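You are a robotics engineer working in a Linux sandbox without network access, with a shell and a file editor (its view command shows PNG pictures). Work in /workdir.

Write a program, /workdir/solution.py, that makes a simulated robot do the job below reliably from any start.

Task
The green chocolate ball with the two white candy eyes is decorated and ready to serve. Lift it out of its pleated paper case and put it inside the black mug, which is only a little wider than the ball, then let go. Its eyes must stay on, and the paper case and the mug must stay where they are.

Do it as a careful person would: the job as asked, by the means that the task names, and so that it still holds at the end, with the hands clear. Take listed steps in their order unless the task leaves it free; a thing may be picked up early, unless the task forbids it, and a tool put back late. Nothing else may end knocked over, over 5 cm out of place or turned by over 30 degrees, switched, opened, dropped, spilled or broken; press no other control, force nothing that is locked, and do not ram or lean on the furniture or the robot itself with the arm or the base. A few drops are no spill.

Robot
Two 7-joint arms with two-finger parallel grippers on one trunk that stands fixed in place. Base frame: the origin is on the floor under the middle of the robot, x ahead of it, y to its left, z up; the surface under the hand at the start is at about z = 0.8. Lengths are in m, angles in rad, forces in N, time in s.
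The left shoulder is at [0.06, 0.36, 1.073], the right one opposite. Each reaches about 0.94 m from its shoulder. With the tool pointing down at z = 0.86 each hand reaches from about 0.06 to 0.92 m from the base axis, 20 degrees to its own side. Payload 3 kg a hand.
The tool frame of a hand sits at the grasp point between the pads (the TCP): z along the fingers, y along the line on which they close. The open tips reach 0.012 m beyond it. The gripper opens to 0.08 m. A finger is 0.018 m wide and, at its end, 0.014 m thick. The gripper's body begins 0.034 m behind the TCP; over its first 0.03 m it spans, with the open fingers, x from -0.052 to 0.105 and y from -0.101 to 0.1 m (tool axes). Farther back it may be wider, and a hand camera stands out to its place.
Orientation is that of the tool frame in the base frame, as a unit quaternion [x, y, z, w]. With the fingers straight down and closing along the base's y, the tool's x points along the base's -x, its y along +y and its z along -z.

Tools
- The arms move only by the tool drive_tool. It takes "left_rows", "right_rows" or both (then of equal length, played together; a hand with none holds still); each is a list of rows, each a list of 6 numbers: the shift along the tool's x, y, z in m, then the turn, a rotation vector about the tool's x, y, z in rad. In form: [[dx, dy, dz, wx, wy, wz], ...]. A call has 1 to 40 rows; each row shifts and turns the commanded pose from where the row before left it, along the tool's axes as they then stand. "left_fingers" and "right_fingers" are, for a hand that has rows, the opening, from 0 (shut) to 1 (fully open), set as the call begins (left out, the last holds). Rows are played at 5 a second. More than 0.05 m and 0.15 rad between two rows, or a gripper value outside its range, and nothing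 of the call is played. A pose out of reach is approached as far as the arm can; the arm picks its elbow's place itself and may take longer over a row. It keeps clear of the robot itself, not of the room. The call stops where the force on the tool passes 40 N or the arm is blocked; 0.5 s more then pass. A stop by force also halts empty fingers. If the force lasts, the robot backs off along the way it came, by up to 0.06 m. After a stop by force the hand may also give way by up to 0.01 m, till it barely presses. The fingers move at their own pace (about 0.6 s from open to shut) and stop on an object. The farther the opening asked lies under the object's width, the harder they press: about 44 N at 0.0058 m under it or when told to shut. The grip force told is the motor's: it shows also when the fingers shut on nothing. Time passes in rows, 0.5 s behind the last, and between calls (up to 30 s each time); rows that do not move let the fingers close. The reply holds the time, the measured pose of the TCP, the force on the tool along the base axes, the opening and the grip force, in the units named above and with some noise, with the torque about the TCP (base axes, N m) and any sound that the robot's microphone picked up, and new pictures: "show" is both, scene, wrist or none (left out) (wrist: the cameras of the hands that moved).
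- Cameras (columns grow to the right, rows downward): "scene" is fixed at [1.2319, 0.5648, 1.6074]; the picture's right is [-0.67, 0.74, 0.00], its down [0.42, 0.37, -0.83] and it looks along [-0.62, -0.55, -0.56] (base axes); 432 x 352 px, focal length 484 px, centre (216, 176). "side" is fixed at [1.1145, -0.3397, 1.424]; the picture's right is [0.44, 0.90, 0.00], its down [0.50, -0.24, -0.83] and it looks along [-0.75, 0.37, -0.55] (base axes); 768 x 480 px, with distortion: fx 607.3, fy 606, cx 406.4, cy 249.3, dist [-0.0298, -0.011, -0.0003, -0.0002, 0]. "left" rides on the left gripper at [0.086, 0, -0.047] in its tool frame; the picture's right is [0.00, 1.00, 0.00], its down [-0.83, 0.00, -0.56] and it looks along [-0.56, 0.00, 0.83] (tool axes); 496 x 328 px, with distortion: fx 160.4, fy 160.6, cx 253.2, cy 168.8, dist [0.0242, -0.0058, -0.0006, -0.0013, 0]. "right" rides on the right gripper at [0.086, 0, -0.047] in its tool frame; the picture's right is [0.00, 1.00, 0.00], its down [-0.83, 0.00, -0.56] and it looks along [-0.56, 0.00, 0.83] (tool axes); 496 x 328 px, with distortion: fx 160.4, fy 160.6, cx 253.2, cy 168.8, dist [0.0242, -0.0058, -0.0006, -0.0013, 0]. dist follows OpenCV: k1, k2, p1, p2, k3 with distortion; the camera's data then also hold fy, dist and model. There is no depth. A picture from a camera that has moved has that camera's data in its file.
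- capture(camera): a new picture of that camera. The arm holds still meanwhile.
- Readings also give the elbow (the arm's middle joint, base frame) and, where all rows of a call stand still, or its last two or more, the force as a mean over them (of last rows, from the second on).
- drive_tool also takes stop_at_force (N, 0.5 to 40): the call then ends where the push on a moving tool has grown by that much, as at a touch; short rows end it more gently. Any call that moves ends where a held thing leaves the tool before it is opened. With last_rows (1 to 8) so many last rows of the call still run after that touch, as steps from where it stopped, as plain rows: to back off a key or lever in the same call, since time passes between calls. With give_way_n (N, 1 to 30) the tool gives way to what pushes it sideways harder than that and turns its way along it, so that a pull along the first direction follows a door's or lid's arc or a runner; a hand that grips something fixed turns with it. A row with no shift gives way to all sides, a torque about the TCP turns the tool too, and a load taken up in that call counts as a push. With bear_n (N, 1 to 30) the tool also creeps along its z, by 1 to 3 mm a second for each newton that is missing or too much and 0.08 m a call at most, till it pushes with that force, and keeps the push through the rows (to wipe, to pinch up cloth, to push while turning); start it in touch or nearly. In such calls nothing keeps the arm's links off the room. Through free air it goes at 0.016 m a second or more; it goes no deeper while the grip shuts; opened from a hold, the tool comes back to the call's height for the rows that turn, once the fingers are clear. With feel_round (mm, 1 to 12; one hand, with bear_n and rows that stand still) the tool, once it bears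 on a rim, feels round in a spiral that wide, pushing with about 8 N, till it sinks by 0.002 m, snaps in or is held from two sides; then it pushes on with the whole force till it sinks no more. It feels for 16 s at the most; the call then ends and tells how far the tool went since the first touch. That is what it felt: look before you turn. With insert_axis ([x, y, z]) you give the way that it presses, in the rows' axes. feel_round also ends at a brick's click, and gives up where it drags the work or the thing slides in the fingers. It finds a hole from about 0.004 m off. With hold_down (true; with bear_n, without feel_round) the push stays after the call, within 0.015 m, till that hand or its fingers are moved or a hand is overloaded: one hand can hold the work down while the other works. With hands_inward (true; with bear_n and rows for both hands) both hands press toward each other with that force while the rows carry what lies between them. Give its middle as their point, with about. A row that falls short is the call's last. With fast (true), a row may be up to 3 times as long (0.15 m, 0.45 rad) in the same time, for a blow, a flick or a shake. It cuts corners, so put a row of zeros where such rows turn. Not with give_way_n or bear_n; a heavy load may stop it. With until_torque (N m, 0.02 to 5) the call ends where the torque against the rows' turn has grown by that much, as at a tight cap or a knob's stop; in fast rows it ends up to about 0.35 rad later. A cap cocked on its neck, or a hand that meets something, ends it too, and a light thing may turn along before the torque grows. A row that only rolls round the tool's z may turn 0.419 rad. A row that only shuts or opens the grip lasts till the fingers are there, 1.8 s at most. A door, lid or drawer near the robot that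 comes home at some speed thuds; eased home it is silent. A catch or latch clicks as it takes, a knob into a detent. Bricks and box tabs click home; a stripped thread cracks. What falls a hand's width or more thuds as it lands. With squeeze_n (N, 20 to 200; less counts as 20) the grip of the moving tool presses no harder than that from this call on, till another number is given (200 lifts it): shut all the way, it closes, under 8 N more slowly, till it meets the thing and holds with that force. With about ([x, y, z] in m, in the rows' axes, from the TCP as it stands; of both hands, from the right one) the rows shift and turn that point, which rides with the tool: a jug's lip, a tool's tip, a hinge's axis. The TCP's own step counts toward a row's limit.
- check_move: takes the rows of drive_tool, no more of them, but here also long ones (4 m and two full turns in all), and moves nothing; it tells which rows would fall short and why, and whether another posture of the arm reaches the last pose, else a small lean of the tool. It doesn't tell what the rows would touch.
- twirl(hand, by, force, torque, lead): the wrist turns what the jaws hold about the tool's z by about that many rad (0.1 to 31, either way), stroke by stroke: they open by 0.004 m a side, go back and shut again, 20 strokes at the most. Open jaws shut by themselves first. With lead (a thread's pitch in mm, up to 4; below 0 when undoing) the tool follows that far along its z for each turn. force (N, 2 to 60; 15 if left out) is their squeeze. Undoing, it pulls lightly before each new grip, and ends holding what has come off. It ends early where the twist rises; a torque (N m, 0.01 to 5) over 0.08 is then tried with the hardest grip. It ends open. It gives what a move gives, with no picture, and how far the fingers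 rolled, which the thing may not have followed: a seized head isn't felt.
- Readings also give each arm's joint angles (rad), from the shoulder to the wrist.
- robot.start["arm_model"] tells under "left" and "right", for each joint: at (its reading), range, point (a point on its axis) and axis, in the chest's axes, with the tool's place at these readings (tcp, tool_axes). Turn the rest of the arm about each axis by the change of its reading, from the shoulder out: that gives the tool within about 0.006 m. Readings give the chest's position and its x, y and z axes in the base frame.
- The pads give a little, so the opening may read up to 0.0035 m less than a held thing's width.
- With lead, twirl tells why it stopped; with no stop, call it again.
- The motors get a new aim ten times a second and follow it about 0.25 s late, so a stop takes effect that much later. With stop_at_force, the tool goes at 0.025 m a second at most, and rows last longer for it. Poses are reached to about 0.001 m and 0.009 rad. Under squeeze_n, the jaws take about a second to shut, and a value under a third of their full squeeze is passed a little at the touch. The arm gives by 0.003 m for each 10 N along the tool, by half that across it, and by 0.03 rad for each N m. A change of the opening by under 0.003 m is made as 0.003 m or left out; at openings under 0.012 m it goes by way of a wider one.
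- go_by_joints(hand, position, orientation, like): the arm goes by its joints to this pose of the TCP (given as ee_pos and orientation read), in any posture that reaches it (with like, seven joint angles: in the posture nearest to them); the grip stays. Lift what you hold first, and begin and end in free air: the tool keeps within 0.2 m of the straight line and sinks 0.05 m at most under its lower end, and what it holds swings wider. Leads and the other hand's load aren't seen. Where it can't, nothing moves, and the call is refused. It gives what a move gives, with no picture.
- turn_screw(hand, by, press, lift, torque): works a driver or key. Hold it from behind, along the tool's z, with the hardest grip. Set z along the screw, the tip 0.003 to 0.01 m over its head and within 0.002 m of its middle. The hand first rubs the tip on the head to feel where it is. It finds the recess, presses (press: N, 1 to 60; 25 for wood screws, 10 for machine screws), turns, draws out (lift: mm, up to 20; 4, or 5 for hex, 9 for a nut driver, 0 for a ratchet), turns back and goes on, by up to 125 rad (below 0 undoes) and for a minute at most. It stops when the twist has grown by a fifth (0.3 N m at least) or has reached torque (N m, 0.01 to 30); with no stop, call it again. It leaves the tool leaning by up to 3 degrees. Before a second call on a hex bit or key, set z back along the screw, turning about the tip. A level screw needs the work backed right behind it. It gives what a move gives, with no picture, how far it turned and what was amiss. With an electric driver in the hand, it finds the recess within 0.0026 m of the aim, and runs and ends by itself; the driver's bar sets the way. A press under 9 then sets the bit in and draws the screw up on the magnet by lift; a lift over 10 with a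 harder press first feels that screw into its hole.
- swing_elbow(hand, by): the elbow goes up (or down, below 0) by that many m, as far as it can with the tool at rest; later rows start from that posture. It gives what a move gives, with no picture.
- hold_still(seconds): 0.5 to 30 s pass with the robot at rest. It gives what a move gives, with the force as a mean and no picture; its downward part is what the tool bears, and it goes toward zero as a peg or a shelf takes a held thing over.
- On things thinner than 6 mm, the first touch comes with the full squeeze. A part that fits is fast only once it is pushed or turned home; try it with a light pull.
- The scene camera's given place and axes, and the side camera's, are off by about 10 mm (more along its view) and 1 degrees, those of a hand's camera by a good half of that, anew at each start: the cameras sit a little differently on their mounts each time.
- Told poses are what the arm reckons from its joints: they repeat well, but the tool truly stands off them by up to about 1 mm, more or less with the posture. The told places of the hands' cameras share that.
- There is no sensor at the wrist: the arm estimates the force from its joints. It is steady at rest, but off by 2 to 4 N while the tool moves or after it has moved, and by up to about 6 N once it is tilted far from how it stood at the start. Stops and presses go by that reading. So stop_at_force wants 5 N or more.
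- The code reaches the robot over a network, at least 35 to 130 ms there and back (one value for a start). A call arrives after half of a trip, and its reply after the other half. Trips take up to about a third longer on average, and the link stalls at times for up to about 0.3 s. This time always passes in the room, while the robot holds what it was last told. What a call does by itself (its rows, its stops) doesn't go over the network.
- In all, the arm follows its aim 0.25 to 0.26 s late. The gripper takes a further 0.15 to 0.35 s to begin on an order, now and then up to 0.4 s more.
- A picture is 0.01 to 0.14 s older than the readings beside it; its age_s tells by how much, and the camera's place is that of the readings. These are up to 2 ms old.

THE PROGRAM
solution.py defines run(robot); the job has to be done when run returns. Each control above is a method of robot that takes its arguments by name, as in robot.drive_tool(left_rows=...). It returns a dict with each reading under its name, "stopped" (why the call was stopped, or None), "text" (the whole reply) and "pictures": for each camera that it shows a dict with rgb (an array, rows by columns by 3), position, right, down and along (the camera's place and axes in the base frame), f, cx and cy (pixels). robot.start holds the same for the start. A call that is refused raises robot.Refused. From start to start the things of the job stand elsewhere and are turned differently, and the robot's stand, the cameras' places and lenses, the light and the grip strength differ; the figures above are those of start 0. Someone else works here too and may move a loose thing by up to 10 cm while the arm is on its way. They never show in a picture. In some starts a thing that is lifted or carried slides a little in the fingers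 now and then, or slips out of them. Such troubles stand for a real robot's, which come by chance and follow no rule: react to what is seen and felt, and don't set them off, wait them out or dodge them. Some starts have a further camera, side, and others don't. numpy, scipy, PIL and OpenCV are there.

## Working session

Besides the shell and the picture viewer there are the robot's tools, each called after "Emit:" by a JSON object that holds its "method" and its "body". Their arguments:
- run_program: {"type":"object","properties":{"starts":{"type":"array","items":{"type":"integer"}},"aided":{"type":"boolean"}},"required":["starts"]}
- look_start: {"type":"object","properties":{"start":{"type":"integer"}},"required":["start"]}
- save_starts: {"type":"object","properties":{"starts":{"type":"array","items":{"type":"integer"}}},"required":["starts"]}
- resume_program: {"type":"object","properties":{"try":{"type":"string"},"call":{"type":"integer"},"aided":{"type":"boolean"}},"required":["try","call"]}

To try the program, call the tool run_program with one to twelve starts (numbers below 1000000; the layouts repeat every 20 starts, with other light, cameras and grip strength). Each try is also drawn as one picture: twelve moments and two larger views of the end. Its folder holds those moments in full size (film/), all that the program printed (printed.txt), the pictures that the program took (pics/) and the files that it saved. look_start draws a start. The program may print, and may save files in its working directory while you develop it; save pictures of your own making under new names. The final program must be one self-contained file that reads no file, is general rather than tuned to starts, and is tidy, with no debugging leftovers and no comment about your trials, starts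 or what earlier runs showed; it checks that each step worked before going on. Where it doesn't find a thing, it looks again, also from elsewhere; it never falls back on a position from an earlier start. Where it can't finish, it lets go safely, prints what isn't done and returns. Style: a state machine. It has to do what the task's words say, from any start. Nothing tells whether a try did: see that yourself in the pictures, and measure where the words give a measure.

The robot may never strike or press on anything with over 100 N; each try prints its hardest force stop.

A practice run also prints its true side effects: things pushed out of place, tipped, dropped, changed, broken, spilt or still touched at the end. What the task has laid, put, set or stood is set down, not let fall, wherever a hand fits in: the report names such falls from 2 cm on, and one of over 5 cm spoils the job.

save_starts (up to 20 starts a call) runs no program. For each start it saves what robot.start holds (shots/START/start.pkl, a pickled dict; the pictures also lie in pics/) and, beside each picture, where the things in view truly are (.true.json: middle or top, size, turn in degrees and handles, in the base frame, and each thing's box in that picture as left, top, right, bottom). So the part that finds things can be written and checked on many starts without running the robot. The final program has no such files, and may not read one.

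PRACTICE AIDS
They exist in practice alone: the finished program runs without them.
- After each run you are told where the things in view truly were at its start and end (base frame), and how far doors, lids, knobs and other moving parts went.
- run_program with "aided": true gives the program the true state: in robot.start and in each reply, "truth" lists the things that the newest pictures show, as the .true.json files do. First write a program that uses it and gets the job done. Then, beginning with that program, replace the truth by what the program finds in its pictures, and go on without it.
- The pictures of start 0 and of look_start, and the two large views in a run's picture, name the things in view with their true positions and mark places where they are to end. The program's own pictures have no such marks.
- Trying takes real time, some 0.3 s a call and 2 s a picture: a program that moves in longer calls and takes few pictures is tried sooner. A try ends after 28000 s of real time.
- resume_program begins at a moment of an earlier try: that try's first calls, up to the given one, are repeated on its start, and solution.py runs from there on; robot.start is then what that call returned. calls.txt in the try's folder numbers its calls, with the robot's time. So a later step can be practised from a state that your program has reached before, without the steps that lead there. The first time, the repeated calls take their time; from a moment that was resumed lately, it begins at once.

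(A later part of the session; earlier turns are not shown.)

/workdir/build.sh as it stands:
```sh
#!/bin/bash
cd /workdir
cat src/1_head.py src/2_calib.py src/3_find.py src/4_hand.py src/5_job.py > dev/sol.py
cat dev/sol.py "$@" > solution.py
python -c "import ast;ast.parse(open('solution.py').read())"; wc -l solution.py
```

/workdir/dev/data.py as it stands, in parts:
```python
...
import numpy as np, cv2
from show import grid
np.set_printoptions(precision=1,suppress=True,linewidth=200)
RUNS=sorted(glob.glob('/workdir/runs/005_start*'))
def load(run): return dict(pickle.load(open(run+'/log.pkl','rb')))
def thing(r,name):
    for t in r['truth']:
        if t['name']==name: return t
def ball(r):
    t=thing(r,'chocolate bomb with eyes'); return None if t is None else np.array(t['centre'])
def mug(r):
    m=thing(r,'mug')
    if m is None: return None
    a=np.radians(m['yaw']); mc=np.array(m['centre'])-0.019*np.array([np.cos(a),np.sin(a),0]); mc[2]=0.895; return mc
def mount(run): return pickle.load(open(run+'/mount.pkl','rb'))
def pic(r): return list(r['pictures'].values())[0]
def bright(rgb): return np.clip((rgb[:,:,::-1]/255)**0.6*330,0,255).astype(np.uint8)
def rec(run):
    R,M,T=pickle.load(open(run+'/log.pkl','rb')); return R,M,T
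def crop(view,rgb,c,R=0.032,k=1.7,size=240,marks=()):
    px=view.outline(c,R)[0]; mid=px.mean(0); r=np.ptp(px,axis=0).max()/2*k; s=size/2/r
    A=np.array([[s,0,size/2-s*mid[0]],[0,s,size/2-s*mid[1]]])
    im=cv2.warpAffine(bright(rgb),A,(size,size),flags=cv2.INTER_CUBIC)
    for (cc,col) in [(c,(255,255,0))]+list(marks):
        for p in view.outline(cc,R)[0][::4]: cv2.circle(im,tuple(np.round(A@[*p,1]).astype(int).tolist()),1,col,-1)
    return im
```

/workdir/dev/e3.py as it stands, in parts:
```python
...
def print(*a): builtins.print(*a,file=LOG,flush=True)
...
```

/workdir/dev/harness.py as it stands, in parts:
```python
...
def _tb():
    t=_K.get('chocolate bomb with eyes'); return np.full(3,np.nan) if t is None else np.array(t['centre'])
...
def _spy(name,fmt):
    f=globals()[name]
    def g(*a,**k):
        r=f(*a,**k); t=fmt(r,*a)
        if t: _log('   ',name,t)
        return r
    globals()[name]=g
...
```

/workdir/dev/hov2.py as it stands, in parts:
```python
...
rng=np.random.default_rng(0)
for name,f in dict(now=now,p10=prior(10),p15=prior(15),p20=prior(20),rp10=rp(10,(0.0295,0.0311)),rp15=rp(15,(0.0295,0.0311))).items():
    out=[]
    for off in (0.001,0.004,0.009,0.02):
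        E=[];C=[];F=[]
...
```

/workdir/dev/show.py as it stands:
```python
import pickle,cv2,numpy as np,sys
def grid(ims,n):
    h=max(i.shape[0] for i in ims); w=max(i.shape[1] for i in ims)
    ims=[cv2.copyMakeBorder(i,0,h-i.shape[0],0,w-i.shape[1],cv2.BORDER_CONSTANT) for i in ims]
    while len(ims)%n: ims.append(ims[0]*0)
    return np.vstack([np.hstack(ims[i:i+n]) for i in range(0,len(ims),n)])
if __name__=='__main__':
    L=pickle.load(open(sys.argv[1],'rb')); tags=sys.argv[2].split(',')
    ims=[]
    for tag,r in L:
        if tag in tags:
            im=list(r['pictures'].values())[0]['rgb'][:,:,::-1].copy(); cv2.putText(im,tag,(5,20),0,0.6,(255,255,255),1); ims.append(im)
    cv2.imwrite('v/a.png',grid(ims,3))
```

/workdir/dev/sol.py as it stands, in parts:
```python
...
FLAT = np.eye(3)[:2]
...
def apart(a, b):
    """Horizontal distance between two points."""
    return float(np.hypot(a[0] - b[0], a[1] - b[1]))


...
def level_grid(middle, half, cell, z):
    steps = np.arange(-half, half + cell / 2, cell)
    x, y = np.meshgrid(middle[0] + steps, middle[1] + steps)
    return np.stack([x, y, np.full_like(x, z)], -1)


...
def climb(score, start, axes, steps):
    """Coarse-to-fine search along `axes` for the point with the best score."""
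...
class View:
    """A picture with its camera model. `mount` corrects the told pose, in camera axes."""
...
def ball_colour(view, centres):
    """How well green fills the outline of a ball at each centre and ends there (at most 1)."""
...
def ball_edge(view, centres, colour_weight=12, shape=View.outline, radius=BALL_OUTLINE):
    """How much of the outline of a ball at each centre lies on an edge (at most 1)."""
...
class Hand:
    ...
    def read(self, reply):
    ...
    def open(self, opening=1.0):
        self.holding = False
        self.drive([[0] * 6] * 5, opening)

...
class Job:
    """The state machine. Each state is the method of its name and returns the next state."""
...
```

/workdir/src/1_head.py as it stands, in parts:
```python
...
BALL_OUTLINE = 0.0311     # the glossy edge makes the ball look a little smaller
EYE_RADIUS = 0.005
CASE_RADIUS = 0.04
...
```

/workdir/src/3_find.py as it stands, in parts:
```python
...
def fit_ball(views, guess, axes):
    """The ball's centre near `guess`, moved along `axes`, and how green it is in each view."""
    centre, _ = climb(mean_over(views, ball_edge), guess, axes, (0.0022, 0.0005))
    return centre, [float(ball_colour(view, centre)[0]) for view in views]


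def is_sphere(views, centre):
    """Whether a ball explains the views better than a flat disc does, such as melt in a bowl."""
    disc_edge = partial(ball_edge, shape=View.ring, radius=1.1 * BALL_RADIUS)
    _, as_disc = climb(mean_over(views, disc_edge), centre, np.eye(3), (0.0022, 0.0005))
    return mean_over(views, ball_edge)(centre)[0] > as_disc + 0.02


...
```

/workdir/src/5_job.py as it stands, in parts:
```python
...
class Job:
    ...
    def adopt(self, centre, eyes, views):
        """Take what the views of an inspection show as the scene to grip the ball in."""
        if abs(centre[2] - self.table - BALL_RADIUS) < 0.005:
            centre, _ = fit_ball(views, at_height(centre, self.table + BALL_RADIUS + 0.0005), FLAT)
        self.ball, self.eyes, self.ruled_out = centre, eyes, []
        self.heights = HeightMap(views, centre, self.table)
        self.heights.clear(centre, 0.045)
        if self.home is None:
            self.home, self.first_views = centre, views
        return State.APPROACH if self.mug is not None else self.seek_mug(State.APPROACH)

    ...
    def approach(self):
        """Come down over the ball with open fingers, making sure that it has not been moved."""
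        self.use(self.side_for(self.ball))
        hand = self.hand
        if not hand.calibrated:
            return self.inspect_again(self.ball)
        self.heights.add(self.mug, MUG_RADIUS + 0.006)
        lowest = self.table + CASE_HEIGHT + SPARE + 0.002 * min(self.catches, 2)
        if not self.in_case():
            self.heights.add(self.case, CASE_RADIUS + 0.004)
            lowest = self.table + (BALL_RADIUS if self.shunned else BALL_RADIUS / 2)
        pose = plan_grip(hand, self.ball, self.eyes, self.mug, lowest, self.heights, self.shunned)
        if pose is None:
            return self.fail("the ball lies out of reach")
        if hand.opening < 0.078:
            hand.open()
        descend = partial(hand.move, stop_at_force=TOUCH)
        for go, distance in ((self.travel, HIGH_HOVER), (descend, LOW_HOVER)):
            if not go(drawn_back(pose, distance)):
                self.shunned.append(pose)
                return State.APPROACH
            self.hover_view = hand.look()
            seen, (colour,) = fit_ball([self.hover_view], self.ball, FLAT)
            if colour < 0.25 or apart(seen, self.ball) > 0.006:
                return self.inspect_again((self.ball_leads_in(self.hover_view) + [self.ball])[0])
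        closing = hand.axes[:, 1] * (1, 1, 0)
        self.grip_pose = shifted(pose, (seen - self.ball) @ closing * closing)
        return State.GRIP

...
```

```bash
cd /workdir; python - <<'E'
s=open('dev/hov2.py').read()
a=s.index('rng=np')
b=s.index('.items():')
s=s[:a]+'''
def wide(k,RR,kc=0):
    def f(v,g):
        r,_=climb(partial(ball_colour,v),g,FLAT,(0.006,0.0015))
        return climb(lambda c: np.max([ball_edge(v,c,radius=R) for R in RR],0)+(kc*ball_colour(v,c) if kc else 0)-k*np.minimum(np.linalg.norm(c-g,axis=1),0.01),r,FLAT,(0.0022,0.0005))[0]
    return f
rng=np.random.default_rng(0)
for name,f in dict(w0=wide(0,(0.0311,)),w10=wide(10,(0.0311,)),w15=wide(15,(0.0311,)),wr0=wide(0,(0.0295,0.0311)),wr10=wide(10,(0.0295,0.0311)),wr10c=wide(10,(0.0295,0.0311),1))'''+s[b:].replace('0.009,0.02)','0.01,0.02,0.04)')
open('dev/hov3.py','w').write(s)
E
python dev/hov3.py
```

```text
254
   w0 e 2.0/33.5 c 1.2/2.6/4.0 web 8.5 rej 4 | e 2.0/33.9 c 1.2/2.7/11.4 web 8.3 rej 20 | e 2.0/33.9 c 1.2/2.5/11.6 web 8.5 rej 99 | e 2.0/28.3 c 1.2/2.6/6.5 web 8.5 rej 100 | e 2.1/88.9 c 1.3/3.4/47.7 web 8.1 rej 100
  w10 e 1.6/34.0 c 1.0/2.3/3.9 web 8.2 rej 5 | e 1.9/33.8 c 1.2/2.6/7.7 web 8.0 rej 12 | e 2.0/33.9 c 1.2/2.7/3.9 web 8.4 rej 98 | e 2.0/28.5 c 1.2/2.6/11.7 web 8.3 rej 99 | e 2.1/85.9 c 1.3/3.6/51.5 web 8.3 rej 100
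  w15 e 1.4/33.7 c 0.9/2.3/11.8 web 8.3 rej 4 | e 1.9/34.0 c 1.2/2.5/3.9 web 8.2 rej 10 | e 2.1/34.0 c 1.3/2.7/11.8 web 8.4 rej 97 | e 2.0/33.4 c 1.2/2.6/11.6 web 8.5 rej 99 | e 2.0/91.2 c 1.3/3.3/51.7 web 8.4 rej 99
  wr0 e 2.2/34.0 c 1.4/3.0/11.6 web 4.2 rej 3 | e 2.2/33.3 c 1.4/3.1/4.6 web 4.1 rej 21 | e 2.2/33.8 c 1.3/3.0/4.8 web 4.1 rej 99 | e 2.2/34.1 c 1.3/3.0/4.5 web 4.1 rej 100 | e 2.2/86.2 c 1.3/3.5/53.8 web 4.3 rej 100
 wr10 e 1.7/28.7 c 1.1/2.8/12.0 web 4.0 rej 2 | e 2.1/33.7 c 1.3/2.9/4.5 web 4.0 rej 12 | e 2.3/33.8 c 1.5/3.3/11.4 web 4.2 rej 98 | e 2.2/28.2 c 1.3/3.0/7.0 web 4.1 rej 99 | e 2.3/89.3 c 1.4/3.7/54.1 web 4.1 rej 99
wr10c e 1.7/28.0 c 0.9/2.9/11.4 web 3.9 rej 2 | e 2.0/27.8 c 1.1/3.2/7.1 web 3.9 rej 13 | e 2.2/27.9 c 1.2/3.2/10.9 web 3.8 rej 98 | e 2.1/28.2 c 1.1/3.2/7.1 web 3.9 rej 100 | e 2.2/87.0 c 1.2/3.6/71.0 web 3.7 rej 100
```

```bash
cd /workdir; python - <<'E'
s=open('dev/hov3.py').read()
a=s.index('rng=np')
s=s[:a]+'''
from show import grid
import data
ims=[]
P={}
for f in sorted(glob.glob('runs/*/log.pkl')):
    try:
        R,M,T=pickle.load(open(f,'rb'))
        for st,r in R:
            if st=='APPROACH' and r.get('truth') and data.ball(r) is not None:
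                side=list(r['pictures'])[0]; b=data.ball(r)-[0,0,0.0006]; v=View(r['pictures'][side],M[side])
                if v.place[2]<1.06 and np.any(M[side]):
                    r0,sc=climb(partial(ball_colour,v),b,FLAT,(0.006,0.0015))
                    if apart(r0,b)>0.008:
                        print(f,round(v.place[2],2),(r0-b)*1e3,round(sc,2),ball_colour(v,b).round(3)*100); ims.append(crop(v,r['pictures'][side]['rgb'],b,marks=[(r0,(0,0,255))],k=2.2))
    except Exception as e: pass
ims=ims[:18]
while len(ims)%6: ims.append(ims[0]*0)
cv2.imwrite('v/r.png',np.vstack([np.hstack(ims[i:i+6]) for i in range(0,len(ims),6)]))
'''
open('dev/hov4.py','w').write(s)
E
python dev/hov4.py
```

```text
254
runs/006_start42/log.pkl 1.0 [-10.5  -1.5   0. ] 0.63 [56.1]
runs/006_start42/log.pkl 1.0 [-9. -3.  0.] 0.64 [57.8]
runs/006_start42/log.pkl 0.92 [  9.  -16.5   0. ] 0.69 [46.9]
runs/006_start42/log.pkl 1.0 [-10.5  -1.5   0. ] 0.62 [54.4]
runs/006_start42/log.pkl 1.0 [-10.5  -3.    0. ] 0.63 [52.7]
runs/006_start42/log.pkl 1.0 [-10.5  -3.    0. ] 0.65 [55.]
runs/006_start42/log.pkl 0.92 [  9. -15.   0.] 0.67 [46.5]
runs/006_start42/log.pkl 1.0 [-10.5  -3.    0. ] 0.64 [55.7]
runs/006_start42/log.pkl 1.0 [-10.5  -3.    0. ] 0.64 [55.5]
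runs/006_start42/log.pkl 1.0 [-10.5  -3.    0. ] 0.67 [56.9]
runs/006_start42/log.pkl 0.92 [  7.5 -18.    0. ] 0.66 [44.5]
runs/006_start42/log.pkl 1.0 [-10.5  -1.5   0. ] 0.65 [55.4]
runs/006_start42/log.pkl 1.0 [-10.5  -3.    0. ] 0.66 [56.]
runs/006_start42/log.pkl 1.0 [-10.5  -3.    0. ] 0.64 [55.4]
runs/007_start42/log.pkl 1.0 [-10.5  -3.    0. ] 0.62 [55.]
runs/007_start42/log.pkl 0.92 [  9. -15.   0.] 0.66 [45.]
runs/007_start44/log.pkl 0.93 [  3.  -10.5   0. ] 0.79 [75.5]
runs/007_start46/log.pkl 0.94 [ 0. -9.  0.] 0.64 [58.6]
runs/008_start51/log.pkl 1.02 [  0. -12.   0.] 0.7 [67.5]
runs/008_start51/log.pkl 0.94 [  0.  -10.5   0. ] 0.67 [59.8]
runs/008_start52/log.pkl 1.01 [-9.  -4.5  0. ] 0.58 [54.6]
runs/008_start52/log.pkl 0.93 [  6.  -19.5   0. ] 0.66 [49.3]
runs/009_start53/log.pkl 0.93 [ 3.  -7.5  0. ] 0.8 [69.6]
runs/009_start53/log.pkl 0.95 [-1.5 -9.   0. ] 0.9 [76.7]
runs/009_start54/log.pkl 1.02 [-3. -9.  0.] 0.72 [63.2]
runs/009_start54/log.pkl 0.94 [ -1.5 -10.5   0. ] 0.67 [63.4]
runs/009_start56/log.pkl 0.95 [-9.  0.  0.] 1.0 [96.5]
runs/009_start57/log.pkl 0.94 [-1.5 -9.   0. ] 0.63 [59.9]
runs/009_start58/log.pkl 1.03 [-4.5 -7.5  0. ] 0.74 [61.6]
runs/012_start44/log.pkl 1.01 [-9. -3.  0.] 0.59 [54.6]
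runs/012_start44/log.pkl 0.93 [ 10.5 -18.    0. ] 0.54 [39.3]
runs/012_start58/log.pkl 1.02 [-3.  -7.5  0. ] 0.71 [61.5]
runs/012_start59/log.pkl 0.92 [  6.  -13.5   0. ] 0.72 [44.8]
runs/012_start61/log.pkl 1.01 [-10.5  -1.5   0. ] 0.63 [58.4]
runs/013_start62/log.pkl 0.96 [6. 6. 0.] 0.89 [77.1]
runs/013_start62/log.pkl 1.06 [-6. -9.  0.] 0.75 [69.7]
runs/013_start65/log.pkl 1.02 [-7.5 -7.5  0. ] 0.71 [62.7]
runs/013_start66/log.pkl 0.93 [  6.  -13.5   0. ] 0.69 [62.4]
runs/013_start67/log.pkl 0.95 [6.  7.5 0. ] 0.59 [55.6]
runs/016_start62/log.pkl 0.93 [  7.5 -19.5   0. ] 0.72 [52.1]
runs/016_start62/log.pkl 0.94 [ 12. -12.   0.] 0.63 [54.4]
runs/016_start62/log.pkl 0.94 [ 4.5 -7.5  0. ] 0.63 [55.3]
runs/016_start70/log.pkl 0.94 [  3. -18.   0.] 0.56 [47.9]
runs/017_start60/log.pkl 1.02 [ 6. -6.  0.] 0.72 [70.9]
runs/017_start67/log.pkl 1.03 [-3. -9.  0.] 0.73 [64.7]
runs/017_start67/log.pkl 0.94 [10.5 -6.   0. ] 0.38 [31.9]
runs/017_start79/log.pkl 0.92 [  4.5 -10.5   0. ] 0.72 [53.8]
runs/017_start82/log.pkl 0.93 [12. -3.  0.] 0.77 [74.6]
```

View /workdir/v/r.png

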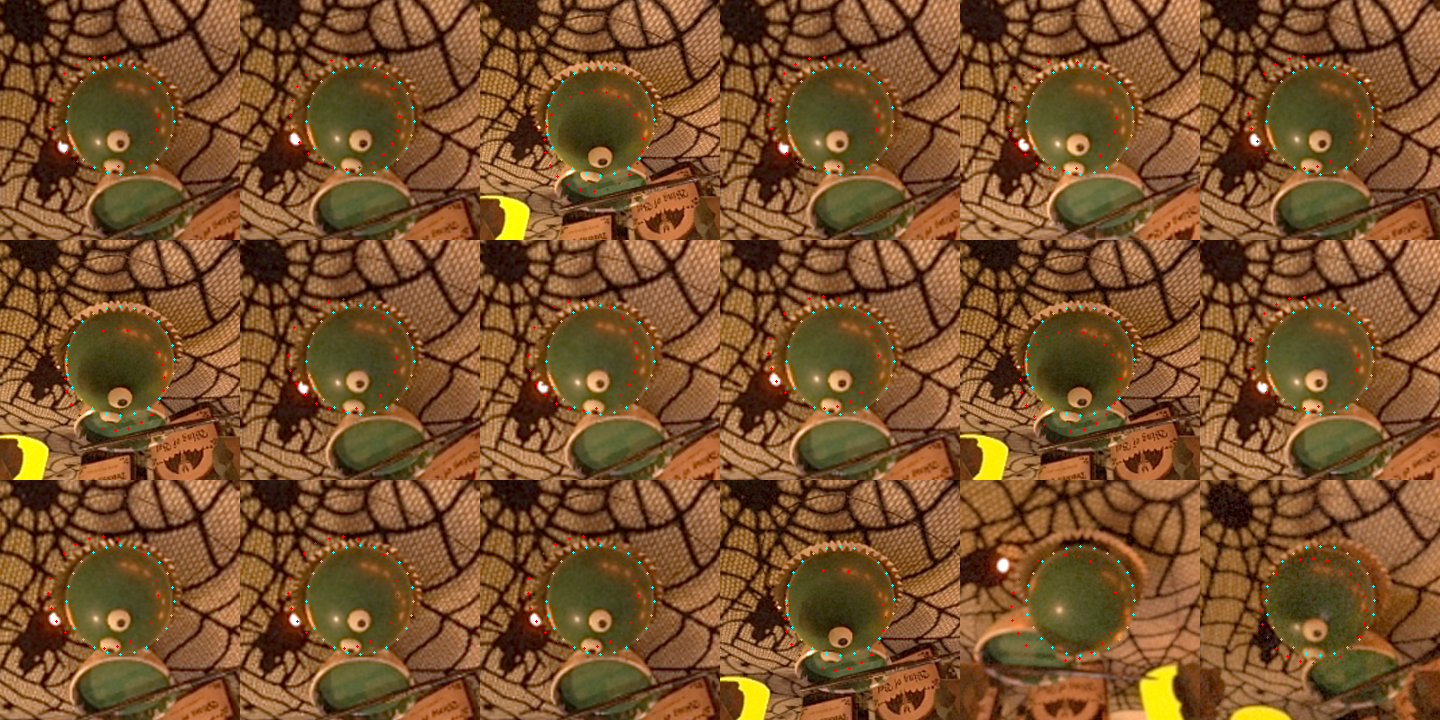

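```bash
cd /workdir; python - <<'E'
s=open('dev/hov3.py').read()
a=s.index('rng=np')
b=s.index('.items():')
s=s[:a]+'''
def wide(k,RR,kc=0):
    def f(v,g):
        sc=lambda c: np.max([ball_edge(v,c,radius=R) for R in RR],0)+(kc*ball_colour(v,c) if kc else 0)-k*np.minimum(np.linalg.norm(c-g,axis=1),0.007)
        G=level_grid(g,0.03,0.002,g[2]).reshape(-1,3)
        return climb(sc,G[np.argmax(sc(G))],FLAT,(0.0005,))[0]
    return f
rng=np.random.default_rng(0)
for name,f in dict(w0=wide(0,(0.0311,)),w15=wide(15,(0.0311,)),w15c=wide(15,(0.0311,),.5),wr0=wide(0,(0.0295,0.0311)),wr10=wide(10,(0.0295,0.0311)),wr10c=wide(10,(0.0295,0.0311),.5))'''+s[b:]
open('dev/hov5.py','w').write(s)
E
time python dev/hov5.py
```

```text
Still running in the background as job /tmp/bash_jobs.1000/371da885cb19 (pid 7540).
```

```bash
cat /tmp/bash_jobs.1000/371da885cb19/stdout; nproc
```

```text
254
   w0 e 1.9/21.0 c 1.2/2.5/18.3 web 8.3 rej 2 | e 1.9/20.3 c 1.2/2.5/16.8 web 8.5 rej 18 | e 1.9/20.8 c 1.2/2.5/17.6 web 8.3 rej 99 | e 1.9/5.5 c 1.2/2.5/3.9 web 8.3 rej 100 | e 12.0/80.2 c 5.6/43.9/75.1 web 22.2 rej 100
  w15 e 1.3/4.5 c 0.8/2.1/3.8 web 2.3 rej 0 | e 1.8/5.0 c 1.1/2.4/3.9 web 8.5 rej 8 | e 1.9/6.7 c 1.2/2.5/4.5 web 8.5 rej 97 | e 1.9/21.4 c 1.2/2.5/17.6 web 8.6 rej 99 | e 15.5/79.9 c 5.8/49.2/78.8 web 21.3 rej 100
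 w15c e 1.3/5.2 c 0.7/2.0/3.9 web 8.5 rej 0 | e 1.7/4.9 c 1.0/2.3/3.7 web 8.5 rej 5 | e 1.8/8.7 c 1.0/2.4/4.1 web 8.4 rej 99 | e 1.8/7.6 c 1.0/2.4/4.1 web 8.2 rej 100 | e 7.2/83.5 c 3.6/10.9/50.5 web 11.1 rej 100
  wr0 e 2.1/20.7 c 1.3/2.9/19.3 web 4.0 rej 0 | e 2.1/21.1 c 1.3/2.9/17.9 web 4.1 rej 21 | e 2.1/20.8 c 1.3/3.0/17.6 web 4.1 rej 100 | e 2.1/5.4 c 1.3/3.0/4.5 web 4.1 rej 100 | e 13.0/79.6 c 5.2/44.1/77.1 web 28.6 rej 100
 wr10 e 1.6/4.8 c 1.0/2.5/4.4 web 4.0 rej 0 | e 2.0/8.8 c 1.2/2.8/4.4 web 3.9 rej 12 | e 2.2/5.6 c 1.4/3.0/4.7 web 4.1 rej 98 | e 2.1/20.8 c 1.3/2.9/19.8 web 4.1 rej 99 | e 9.2/81.5 c 4.2/49.0/75.3 web 22.5 rej 100
wr10c e 1.6/4.6 c 1.0/2.6/4.3 web 3.8 rej 0 | e 2.0/5.5 c 1.1/2.8/4.5 web 4.0 rej 9 | e 2.0/5.5 c 1.2/2.9/4.8 web 4.0 rej 99 | e 2.0/5.5 c 1.2/2.8/4.9 web 3.9 rej 100 | e 7.4/80.5 c 3.3/9.7/66.7 web 11.5 rej 100
2
```

```bash
cd /workdir; python - <<'E'
s=open('src/3_find.py').read()
s=s.replace('''def is_sphere(''','''def refind_ball(view, expected):
    """The ball's centre at about the expected place in a single view, and how green it is there."""
    def match(centres):
        edge = np.maximum(ball_edge(view, centres), ball_edge(view, centres, radius=BALL_CORE))
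        shift = np.minimum(np.linalg.norm(centres - expected, axis=1), 0.007)
        return edge + 0.5 * ball_colour(view, centres) - 10 * shift

    trials = level_grid(expected, 0.03, 0.002, expected[2]).reshape(-1, 3)
    centre, _ = climb(match, trials[np.argmax(match(trials))], FLAT, (0.0005,))
    return centre, ball_colour(view, centre)[0]


def is_sphere(''')
open('src/3_find.py','w').write(s)
s=open('src/1_head.py').read()
s=s.replace('''EYE_RADIUS =''','''BALL_CORE = 0.0295        # and smaller still where it mirrors a bright table
EYE_RADIUS =''')
open('src/1_head.py','w').write(s)
s=open('src/5_job.py').read()
s=s.replace('''            seen, (colour,) = fit_ball([self.hover_view], self.ball, FLAT)
            if colour < 0.25 or apart(seen, self.ball) > 0.006:
''','''            seen, colour = refind_ball(self.hover_view, self.ball)
            if colour < 0.25 or apart(seen, self.ball) > 0.006:
                self.shunned.append(pose)
''')
s=s.replace('''        self.ball, self.eyes, self.ruled_out = centre, eyes, []
''','''        if self.shunned and apart(centre, self.ball) > 0.01:
            self.shunned = []
        self.ball, self.eyes, self.ruled_out = centre, eyes, []
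''')
open('src/5_job.py','w').write(s)
s=open('dev/harness.py').read()
s+='''_spy('refind_ball',lambda r,v,g: f'moved {(r[0]-g)[:2]*1e3} err {(r[0]-_tb())[:2]*1e3} col {r[1]:.2f}')\n'''
open('dev/harness.py','w').write(s)
E
for f in runs/*/log.txt; do grep -A1 -E "^LIFT" $f | grep -v '^--' | tr '\n' ' ' | sed -E 's/LIFT t=[0-9]+ [a-z]+ \[[^]]*\] /\n/g' | grep likeness | sed "s|^|${f:5:14} |" ; done | sed -E 's/ +/ /g' | awk '{print}' | cut -c1-90 | head -120; ls dev
```

```text
006_start40/lo open 0.0619 tips/ball [ 0.2 -3.5 -1.4] case_likeness 0.85 
006_start41/lo open 0.0619 tips/ball [-0.7 -1.6 1.6] case_likeness 0.77 
007_start42/lo open 0.0621 tips/ball [ 0.4 -1.6 -0. ] case_likeness 0.65 
007_start43/lo open 0.0619 tips/ball [-0.4 -0.9 1.1] case_likeness 0.86 
007_start44/lo open 0.0619 tips/ball [-0.4 -2.9 1.3] case_likeness 0.86 
007_start44/lo open 0.0619 tips/ball [-1.8 -0. -0.6] case_likeness 0.68 
007_start45/lo open 0.0615 tips/ball [-1.5 0.1 2.9] case_likeness 0.90 
007_start46/lo open 0.0621 tips/ball [-1.7 -1.6 0. ] case_likeness 0.88 
007_start46/lo open 0.0621 tips/ball [-0.3 -1.9 -0.3] case_likeness 0.80 
007_start47/lo open 0.0618 tips/ball [ 0.7 -3.1 0.2] case_likeness 0.76 
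013_start63/lo open 0.062 tips/ball [ 4.1 0.4 -0.8] case_likeness 0.82 
013_start64/lo open 0.0619 tips/ball [1. 3.5 0.6] case_likeness 0.82 
013_start65/lo open 0.0619 tips/ball [-0.2 -1.2 -2.4] case_likeness 0.87 
013_start66/lo open 0.0622 tips/ball [ 1.9 -0.6 -0.9] case_likeness 0.74 
013_start67/lo open 0.0621 tips/ball [ 4.4 -0.9 -1.8] case_likeness 0.82 
013_start68/lo open 0.0619 tips/ball [ 2. -0.2 -0.4] case_likeness 0.93 
015_start62/lo open 0.0619 tips/ball [ 1.8 2.9 -0.3] case_likeness 0.80 
015_start69/lo open 0.0619 tips/ball [ 2.3 0.5 -1.1] case_likeness 0.92 
015_start70/lo open 0.0619 tips/ball [2.4 0.5 0.1] case_likeness 0.76 
015_start71/lo open 0.0619 tips/ball [ 1.8 1. -1.2] case_likeness 0.73 
016_start62/lo open 0.0627 tips/ball [ 3.4 -1. 1.5] case_likeness 0.14 
016_start62/lo open 0.0624 tips/ball [2.4 1.1 3. ] case_likeness 0.33 
016_start62/lo open 0.0624 tips/ball [1.9 3.2 3.8] case_likeness 0.41 
016_start63/lo open 0.0621 tips/ball [ 5.8 0.8 -0.5] case_likeness 0.34 
016_start63/lo open 0.0622 tips/ball [ 4. 0.8 -3.2] case_likeness 0.65 
016_start65/lo open 0.0619 tips/ball [ 1.1 1.8 -2.3] case_likeness 0.81 
016_start70/lo open 0.0619 tips/ball [ 0.3 -1.6 -0.6] case_likeness 0.64 
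017_start60/lo open 0.0621 tips/ball [ 3.6 -0.6 0. ] case_likeness 0.89 
017_start62/lo open 0.0619 tips/ball [ 3.9 -1.6 0.3] case_likeness 0.81 
017_start67/lo open 0.0621 tips/ball [ 0.4 -2.2 -0.2] case_likeness 0.86 
017_start73/lo open 0.0618 tips/ball [-0.1 0.5 1.2] case_likeness 0.86 
017_start79/lo open 0.0618 tips/ball [ 1.7 -0.2 0.9] case_likeness 0.74 
017_start82/lo open 0.0619 tips/ball [-0. 1.1 -0.3] case_likeness 0.85 
029_start18136 open 0.0618 tips/ball [ 0.3 -0.7 0.2] case_likeness 0.90 
data.py
det.py
e1.py
e2.py
e3.py
e4.py
e5.py
e6.py
e7.py
e8.py
faults.py
final_v1.py
harness.py
hov.py
hov2.py
hov3.py
hov4.py
hov5.py
inject.py
lib.py
mont2.py
moved.py
replay.py
rp2.py
seq.py
show.py
sol.py
src_v1
src_v2
stress.py
sum.sh
t1.py
t10.py
t10b.py
t11.py
t12.py
t13.py
t14.py
t15.py
t16.py
t17.py
t18.py
t19.py
t2.py
t20.py
t21.py
t22.py
t23.py
t24.py
t25.pkl
t25.py
t26.py
t3.py
t4.py
t5.py
t6.py
t7.py
t8.py
t9.py
vis.py
```

```bash
cd /workdir; cat dev/moved.py; cat > dev/reject.py <<'E'

# first hover: belief is off by 2 cm; second hover: a false rejection
_n=[0]; _ad=Job.adopt; _rf=refind_ball
def _adopt(self,c,e,v):
    r=_ad(self,c,e,v); _n[0]+=1
    if _n[0]==1: self.ball=self.ball+np.array([0.012,-0.014,0])
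    return r
Job.adopt=_adopt
def refind_ball(v,g):
    r=_rf(v,g)
    return (r[0],0.1) if _n[0]==2 else r
E
./build.sh dev/harness.py dev/reject.py
```

```text
# ======== development: act as if the mug or the ball had been moved after it was measured
_approach=Job.approach; _MV={}
def _ap(self):
    if not _MV:
        rng=np.random.default_rng(int(self.hand.robot.start['pictures']['left']['rgb'].sum()))
        a=rng.uniform(0,2*np.pi); d=rng.choice([0.03,0.05,0.1])*np.array([np.cos(a),np.sin(a),0])
        _MV['k']=k='ball'
        _log('   INJECT moved',k,d*1e3)
        if k=='mug': self.mug=self.mug+d
        else:
            self.ball=self.ball+d; self.home=self.home+d; self.heights.columns=self.heights.columns+d; self.heights.middle=self.heights.middle+d
            for v in self.first_views: v.place=v.place+d
    return _approach(self)
Job.approach=_ap
1211 solution.py
```

Emit:
{"method": "run_program", "body": {"starts": [42,67], "aided": true}}

```text
start 42: the program ran to its end; ended at 105 s after 57 calls; force stops 0; side effects: none; picture: runs/030_start42/film.png
truly, at the start (base frame, m): chocolate bomb with eyes middle [0.812, 0.053, 0.833], turned -90.0 degrees; mug middle [0.528, 0.006, 0.847], turned 113.0 degrees; short flameless candle middle [0.848, -0.188, 0.875], turned -50.0 degrees; round piping nozzle middle [0.672, -0.394, 0.814], turned -4.0 degrees; grass piping nozzle middle [0.751, -0.394, 0.814], turned -177.0 degrees; skull stopper middle [0.956, -0.122, 0.945], turned -108.0 degrees; round-tip piping bag middle [0.669, -0.488, 0.82]; right eye of the bomb middle [0.813, 0.043, 0.866], turned -116.0 degrees; left eye of the bomb middle [0.806, 0.059, 0.866], turned -79.0 degrees; grass-tip piping bag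 middle [0.752, -0.488, 0.821]; eye dish middle [0.855, -0.41, 0.807], turned -90.0 degrees; small bowl middle [0.867, -0.006, 0.82], turned -90.0 degrees; food brush middle [0.883, 0.02, 0.842], turned -111.0 degrees; paper case of the bomb with eyes middle [0.812, 0.05, 0.815], turned -70.0 degrees
truly, at the end (base frame, m): chocolate bomb with eyes middle [0.534, -0.009, 0.839], turned -81.0 degrees; mug middle [0.528, 0.007, 0.847], turned 113.0 degrees; right eye of the bomb middle [0.521, 0.001, 0.869], turned -99.0 degrees; left eye of the bomb middle [0.512, 0.01, 0.857], turned -74.0 degrees; paper case of the bomb with eyes middle [0.811, 0.049, 0.815], turned -70.0 degrees; short flameless candle middle [0.848, -0.188, 0.875], turned -50.0 degrees; food brush middle [0.883, 0.02, 0.842], turned -111.0 degrees; small bowl middle [0.867, -0.006, 0.82], turned -90.0 degrees; skull stopper middle [0.956, -0.122, 0.945], turned -108.0 degrees; bat stopper middle [0.959, 0.003, 0.934], turned -95.0 degrees; skeleton hand ornament middle [0.798, 0.217, 0.821], turned -90.0 degrees; string lights middle [0.911, 0.078, 0.81]; potion bottle middle [0.956, -0.122, 0.864], turned -108.0 degrees; potion bottle middle [0.959, 0.003, 0.858], turned -95.0 degrees; round piping nozzle middle [0.672, -0.394, 0.814], turned -4.0 degrees
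The ball is in the mug.

start 67: the program ran to its end; ended at 151 s after 80 calls; force stops 0; side effects: none; picture: runs/030_start67/film.png
truly, at the start (base frame, m): chocolate bomb with eyes middle [0.761, 0.053, 0.833], turned -90.0 degrees; mug middle [0.416, -0.251, 0.847], turned -111.0 degrees; round piping nozzle middle [0.622, -0.394, 0.814], turned -4.0 degrees; left eye of the bomb middle [0.755, 0.06, 0.866], turned -79.0 degrees; round-tip piping bag middle [0.619, -0.488, 0.82]; right eye of the bomb middle [0.763, 0.044, 0.866], turned -116.0 degrees; grass piping nozzle middle [0.701, -0.394, 0.814], turned -177.0 degrees; grass-tip piping bag middle [0.702, -0.488, 0.821]; short flameless candle middle [0.798, -0.188, 0.875], turned -50.0 degrees; skeleton hand ornament middle [0.748, 0.218, 0.821], turned -90.0 degrees; paper case of the bomb with eyes middle [0.762, 0.05, 0.815], turned -70.0 degrees; bat stopper middle [0.909, 0.003, 0.934], turned -95.0 degrees; eye dish middle [0.805, -0.41, 0.807], turned -90.0 degrees; food brush middle [0.833, 0.02, 0.842], turned -111.0 degrees
truly, at the end (base frame, m): chocolate bomb with eyes middle [0.422, -0.235, 0.839], turned -97.0 degrees; mug middle [0.416, -0.251, 0.847], turned -111.0 degrees; right eye of the bomb middle [0.422, -0.244, 0.872], turned -123.0 degrees; left eye of the bomb middle [0.417, -0.228, 0.872], turned -86.0 degrees; round piping nozzle middle [0.622, -0.394, 0.814], turned -4.0 degrees; round-tip piping bag middle [0.619, -0.488, 0.82]; grass piping nozzle middle [0.701, -0.394, 0.814], turned -177.0 degrees; grass-tip piping bag middle [0.702, -0.488, 0.821]; short flameless candle middle [0.798, -0.188, 0.875], turned -50.0 degrees; eye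 dish middle [0.805, -0.41, 0.807], turned -90.0 degrees
The ball is in the mug.
```

```bash
cd /workdir; for s in 42 67; do echo == $s; grep -E "^[A-Z]|refind|plan_grip|STOP|SHORT|likeness|held" runs/030_start$s/log.txt | sed -E 's/ +/ /g' | cut -c1-110; done
```

```text
== 42
SEARCH t=0 
INSPECT t=5 left [ 420.2 -0.3 1170.3] open 0.08 
FIND_MUG t=22 left [ 847.5 -6. 1047.4] open 0.08 
APPROACH t=31 left [ 585.8 -56. 1056.5] open 0.08 
 plan_grip left off [-2.2 0.9 13.4] turn -0.00 lean 0.17 -0.07
 refind_ball moved [-10.5 16. ] err [2. 0.2] col 0.66
INSPECT t=34 left [801.3 45.8 972.7] open 0.08 
APPROACH t=50 left [ 838.2 4.7 1047.1] open 0.08 
 plan_grip left off [-1.6 0.1 13. ] turn 0.30 lean 0.12 -0.01
 refind_ball moved [-0.5 0. ] err [-0.5 -0.8] col 0.74
INSPECT t=58 left [794.6 53.6 974.2] open 0.08 
APPROACH t=74 left [ 841. 4.1 1046.4] open 0.08 
 plan_grip left off [-0.9 1.3 13. ] turn -0.60 lean 0.07 -0.10
 refind_ball moved [-0.5 2. ] err [-0.1 -0.2] col 0.55
 refind_ball moved [-1.5 0.5] err [-1.1 -1.7] col 0.54
GRIP t=85 left [808.2 56.7 898.1] open 0.08 
LIFT t=91 left [810.8 52. 845.4] open 0.0619 tips/ball [-0.4 -2.2 0.5]
 case_likeness 0.67
MOVE_OFF t=93 left [808. 56.9 897.7] open 0.0619 
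 fit_held_ball 0.79 off [-0.2 1.6 -0.2] err [ 0.2 -0.3 -0.6]
CARRY t=95 left [705.7 32.3 896.6] open 0.0619 
 fit_held_ball 0.69 off [ 0.4 1.4 -0.5] err [ 1.2 -0.3 0. ]
LOWER t=98 left [536.9 -11.7 958.5] open 0.0619 
RELEASE t=101 left [536.3 -11. 907.6] open 0.0619 tips/mug [0.9 0.5 0.6]
CHECK t=103 left [536.3 -11. 907.8] open 0.0759 
END None 104.7
== 67
SEARCH t=0 
INSPECT t=5 left [ 419.6 0.5 1169.7] open 0.0799 
FIND_MUG t=20 left [ 782.2 -4.1 1047.1] open 0.0799 
APPROACH t=29 left [ 459.4 -280.9 1058.6] open 0.0799 
 plan_grip left off [ 0. -0. 12.] turn -0.75 lean -0.00 0.00
 refind_ball moved [-12. 15.5] err [ 1.7 -0.9] col 0.67
INSPECT t=33 left [777.1 36.1 975.5] open 0.0799 
APPROACH t=49 left [ 788.2 -2.2 1047.3] open 0.0799 
 plan_grip left off [ 0. -0. 12.] turn -1.05 lean -0.00 0.00
 refind_ball moved [ 0. -0.5] err [ 1.4 -2.3] col 0.69
INSPECT t=56 left [763. 50.7 975.4] open 0.0799 
APPROACH t=73 left [ 791.4 -3.1 1047.7] open 0.0799 
 plan_grip left off [ 0. -0. 12.] turn -0.45 lean -0.00 0.00
 refind_ball moved [0.5 0.5] err [ 2.1 -1.6] col 0.68
 refind_ball moved [1. 2.] err [ 2.6 -0.1] col 0.53
GRIP t=85 left [762.2 50.7 897.4] open 0.0799 
LIFT t=91 left [763.9 52.5 844.4] open 0.0621 tips/ball [ 2.9 -0.4 -0.6]
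 STOP stopped in row 5 (left hand): the held thing left the tool; the commanded pose is now the measured one N
RECOVER t=92 left [764.2 52. 886.7] open 0.054 
CHECK t=96 left [ 763.8 52.3 1049.9] open 0.0799 
SEARCH t=99 left [ 458.8 -291. 1058.1] open 0.0799 
INSPECT t=102 left [ 422.1 -0.3 1169.6] open 0.0799 
APPROACH t=118 left [ 795.4 4.5 1047.1] open 0.0799 
 plan_grip left off [ 0. -0. 12.] turn -0.45 lean -0.00 0.00
 refind_ball moved [0.5 0. ] err [ 1.5 -0.3] col 0.65
 refind_ball moved [0. 1.] err [1. 0.7] col 0.57
GRIP t=130 left [761.2 51.3 896.6] open 0.0799 
LIFT t=136 left [761.3 51. 844.9] open 0.0621 tips/ball [ 1.3 0.1 -0.1]
 case_likeness 0.86
MOVE_OFF t=138 left [761.9 51.7 897.6] open 0.0621 
 fit_held_ball 0.74 off [0.4 0.2 0.2] err [ 0.5 -0.5 -0.1]
CARRY t=141 left [ 579.1 -102.7 899.7] open 0.0621 
 fit_held_ball 0.79 off [ 1.2 -0. 0.4] err [ 1.5 -1.2 -0.4]
LOWER t=144 left [ 424.4 -233.2 957.2] open 0.0621 
RELEASE t=147 left [ 422. -235.2 908.6] open 0.0621 tips/mug [-0.7 -2. 1.6]
CHECK t=149 left [ 422.1 -235.2 908.6] open 0.0759 
END None 150.8
```

```bash
cd /workdir; ./build.sh; diff dev/final_v1.py solution.py; grep -nE "truth|open\(|pickle|harness" solution.py | grep -v "hand.open\|def open"; awk 'length>105' solution.py | wc -l; cp solution.py dev/final_v2.py
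```

```text
1132 solution.py
21a22
> BALL_CORE = 0.0295        # and smaller still where it mirrors a bright table
333a335,346
> def refind_ball(view, expected):
>     """The ball's centre at about the expected place in a single view, and how green it is there."""
>     def match(centres):
>         edge = np.maximum(ball_edge(view, centres), ball_edge(view, centres, radius=BALL_CORE))
>         shift = np.minimum(np.linalg.norm(centres - expected, axis=1), 0.007)
>         return edge + 0.5 * ball_colour(view, centres) - 10 * shift
> 
>     trials = level_grid(expected, 0.03, 0.002, expected[2]).reshape(-1, 3)
>     centre, _ = climb(match, trials[np.argmax(match(trials))], FLAT, (0.0005,))
>     return centre, ball_colour(view, centre)[0]
> 
> 
959a973,974
>         if self.shunned and apart(centre, self.ball) > 0.01:
>             self.shunned = []
997c1012
<             seen, (colour,) = fit_ball([self.hover_view], self.ball, FLAT)
---
>             seen, colour = refind_ball(self.hover_view, self.ball)
998a1014
>                 self.shunned.append(pose)
0
```

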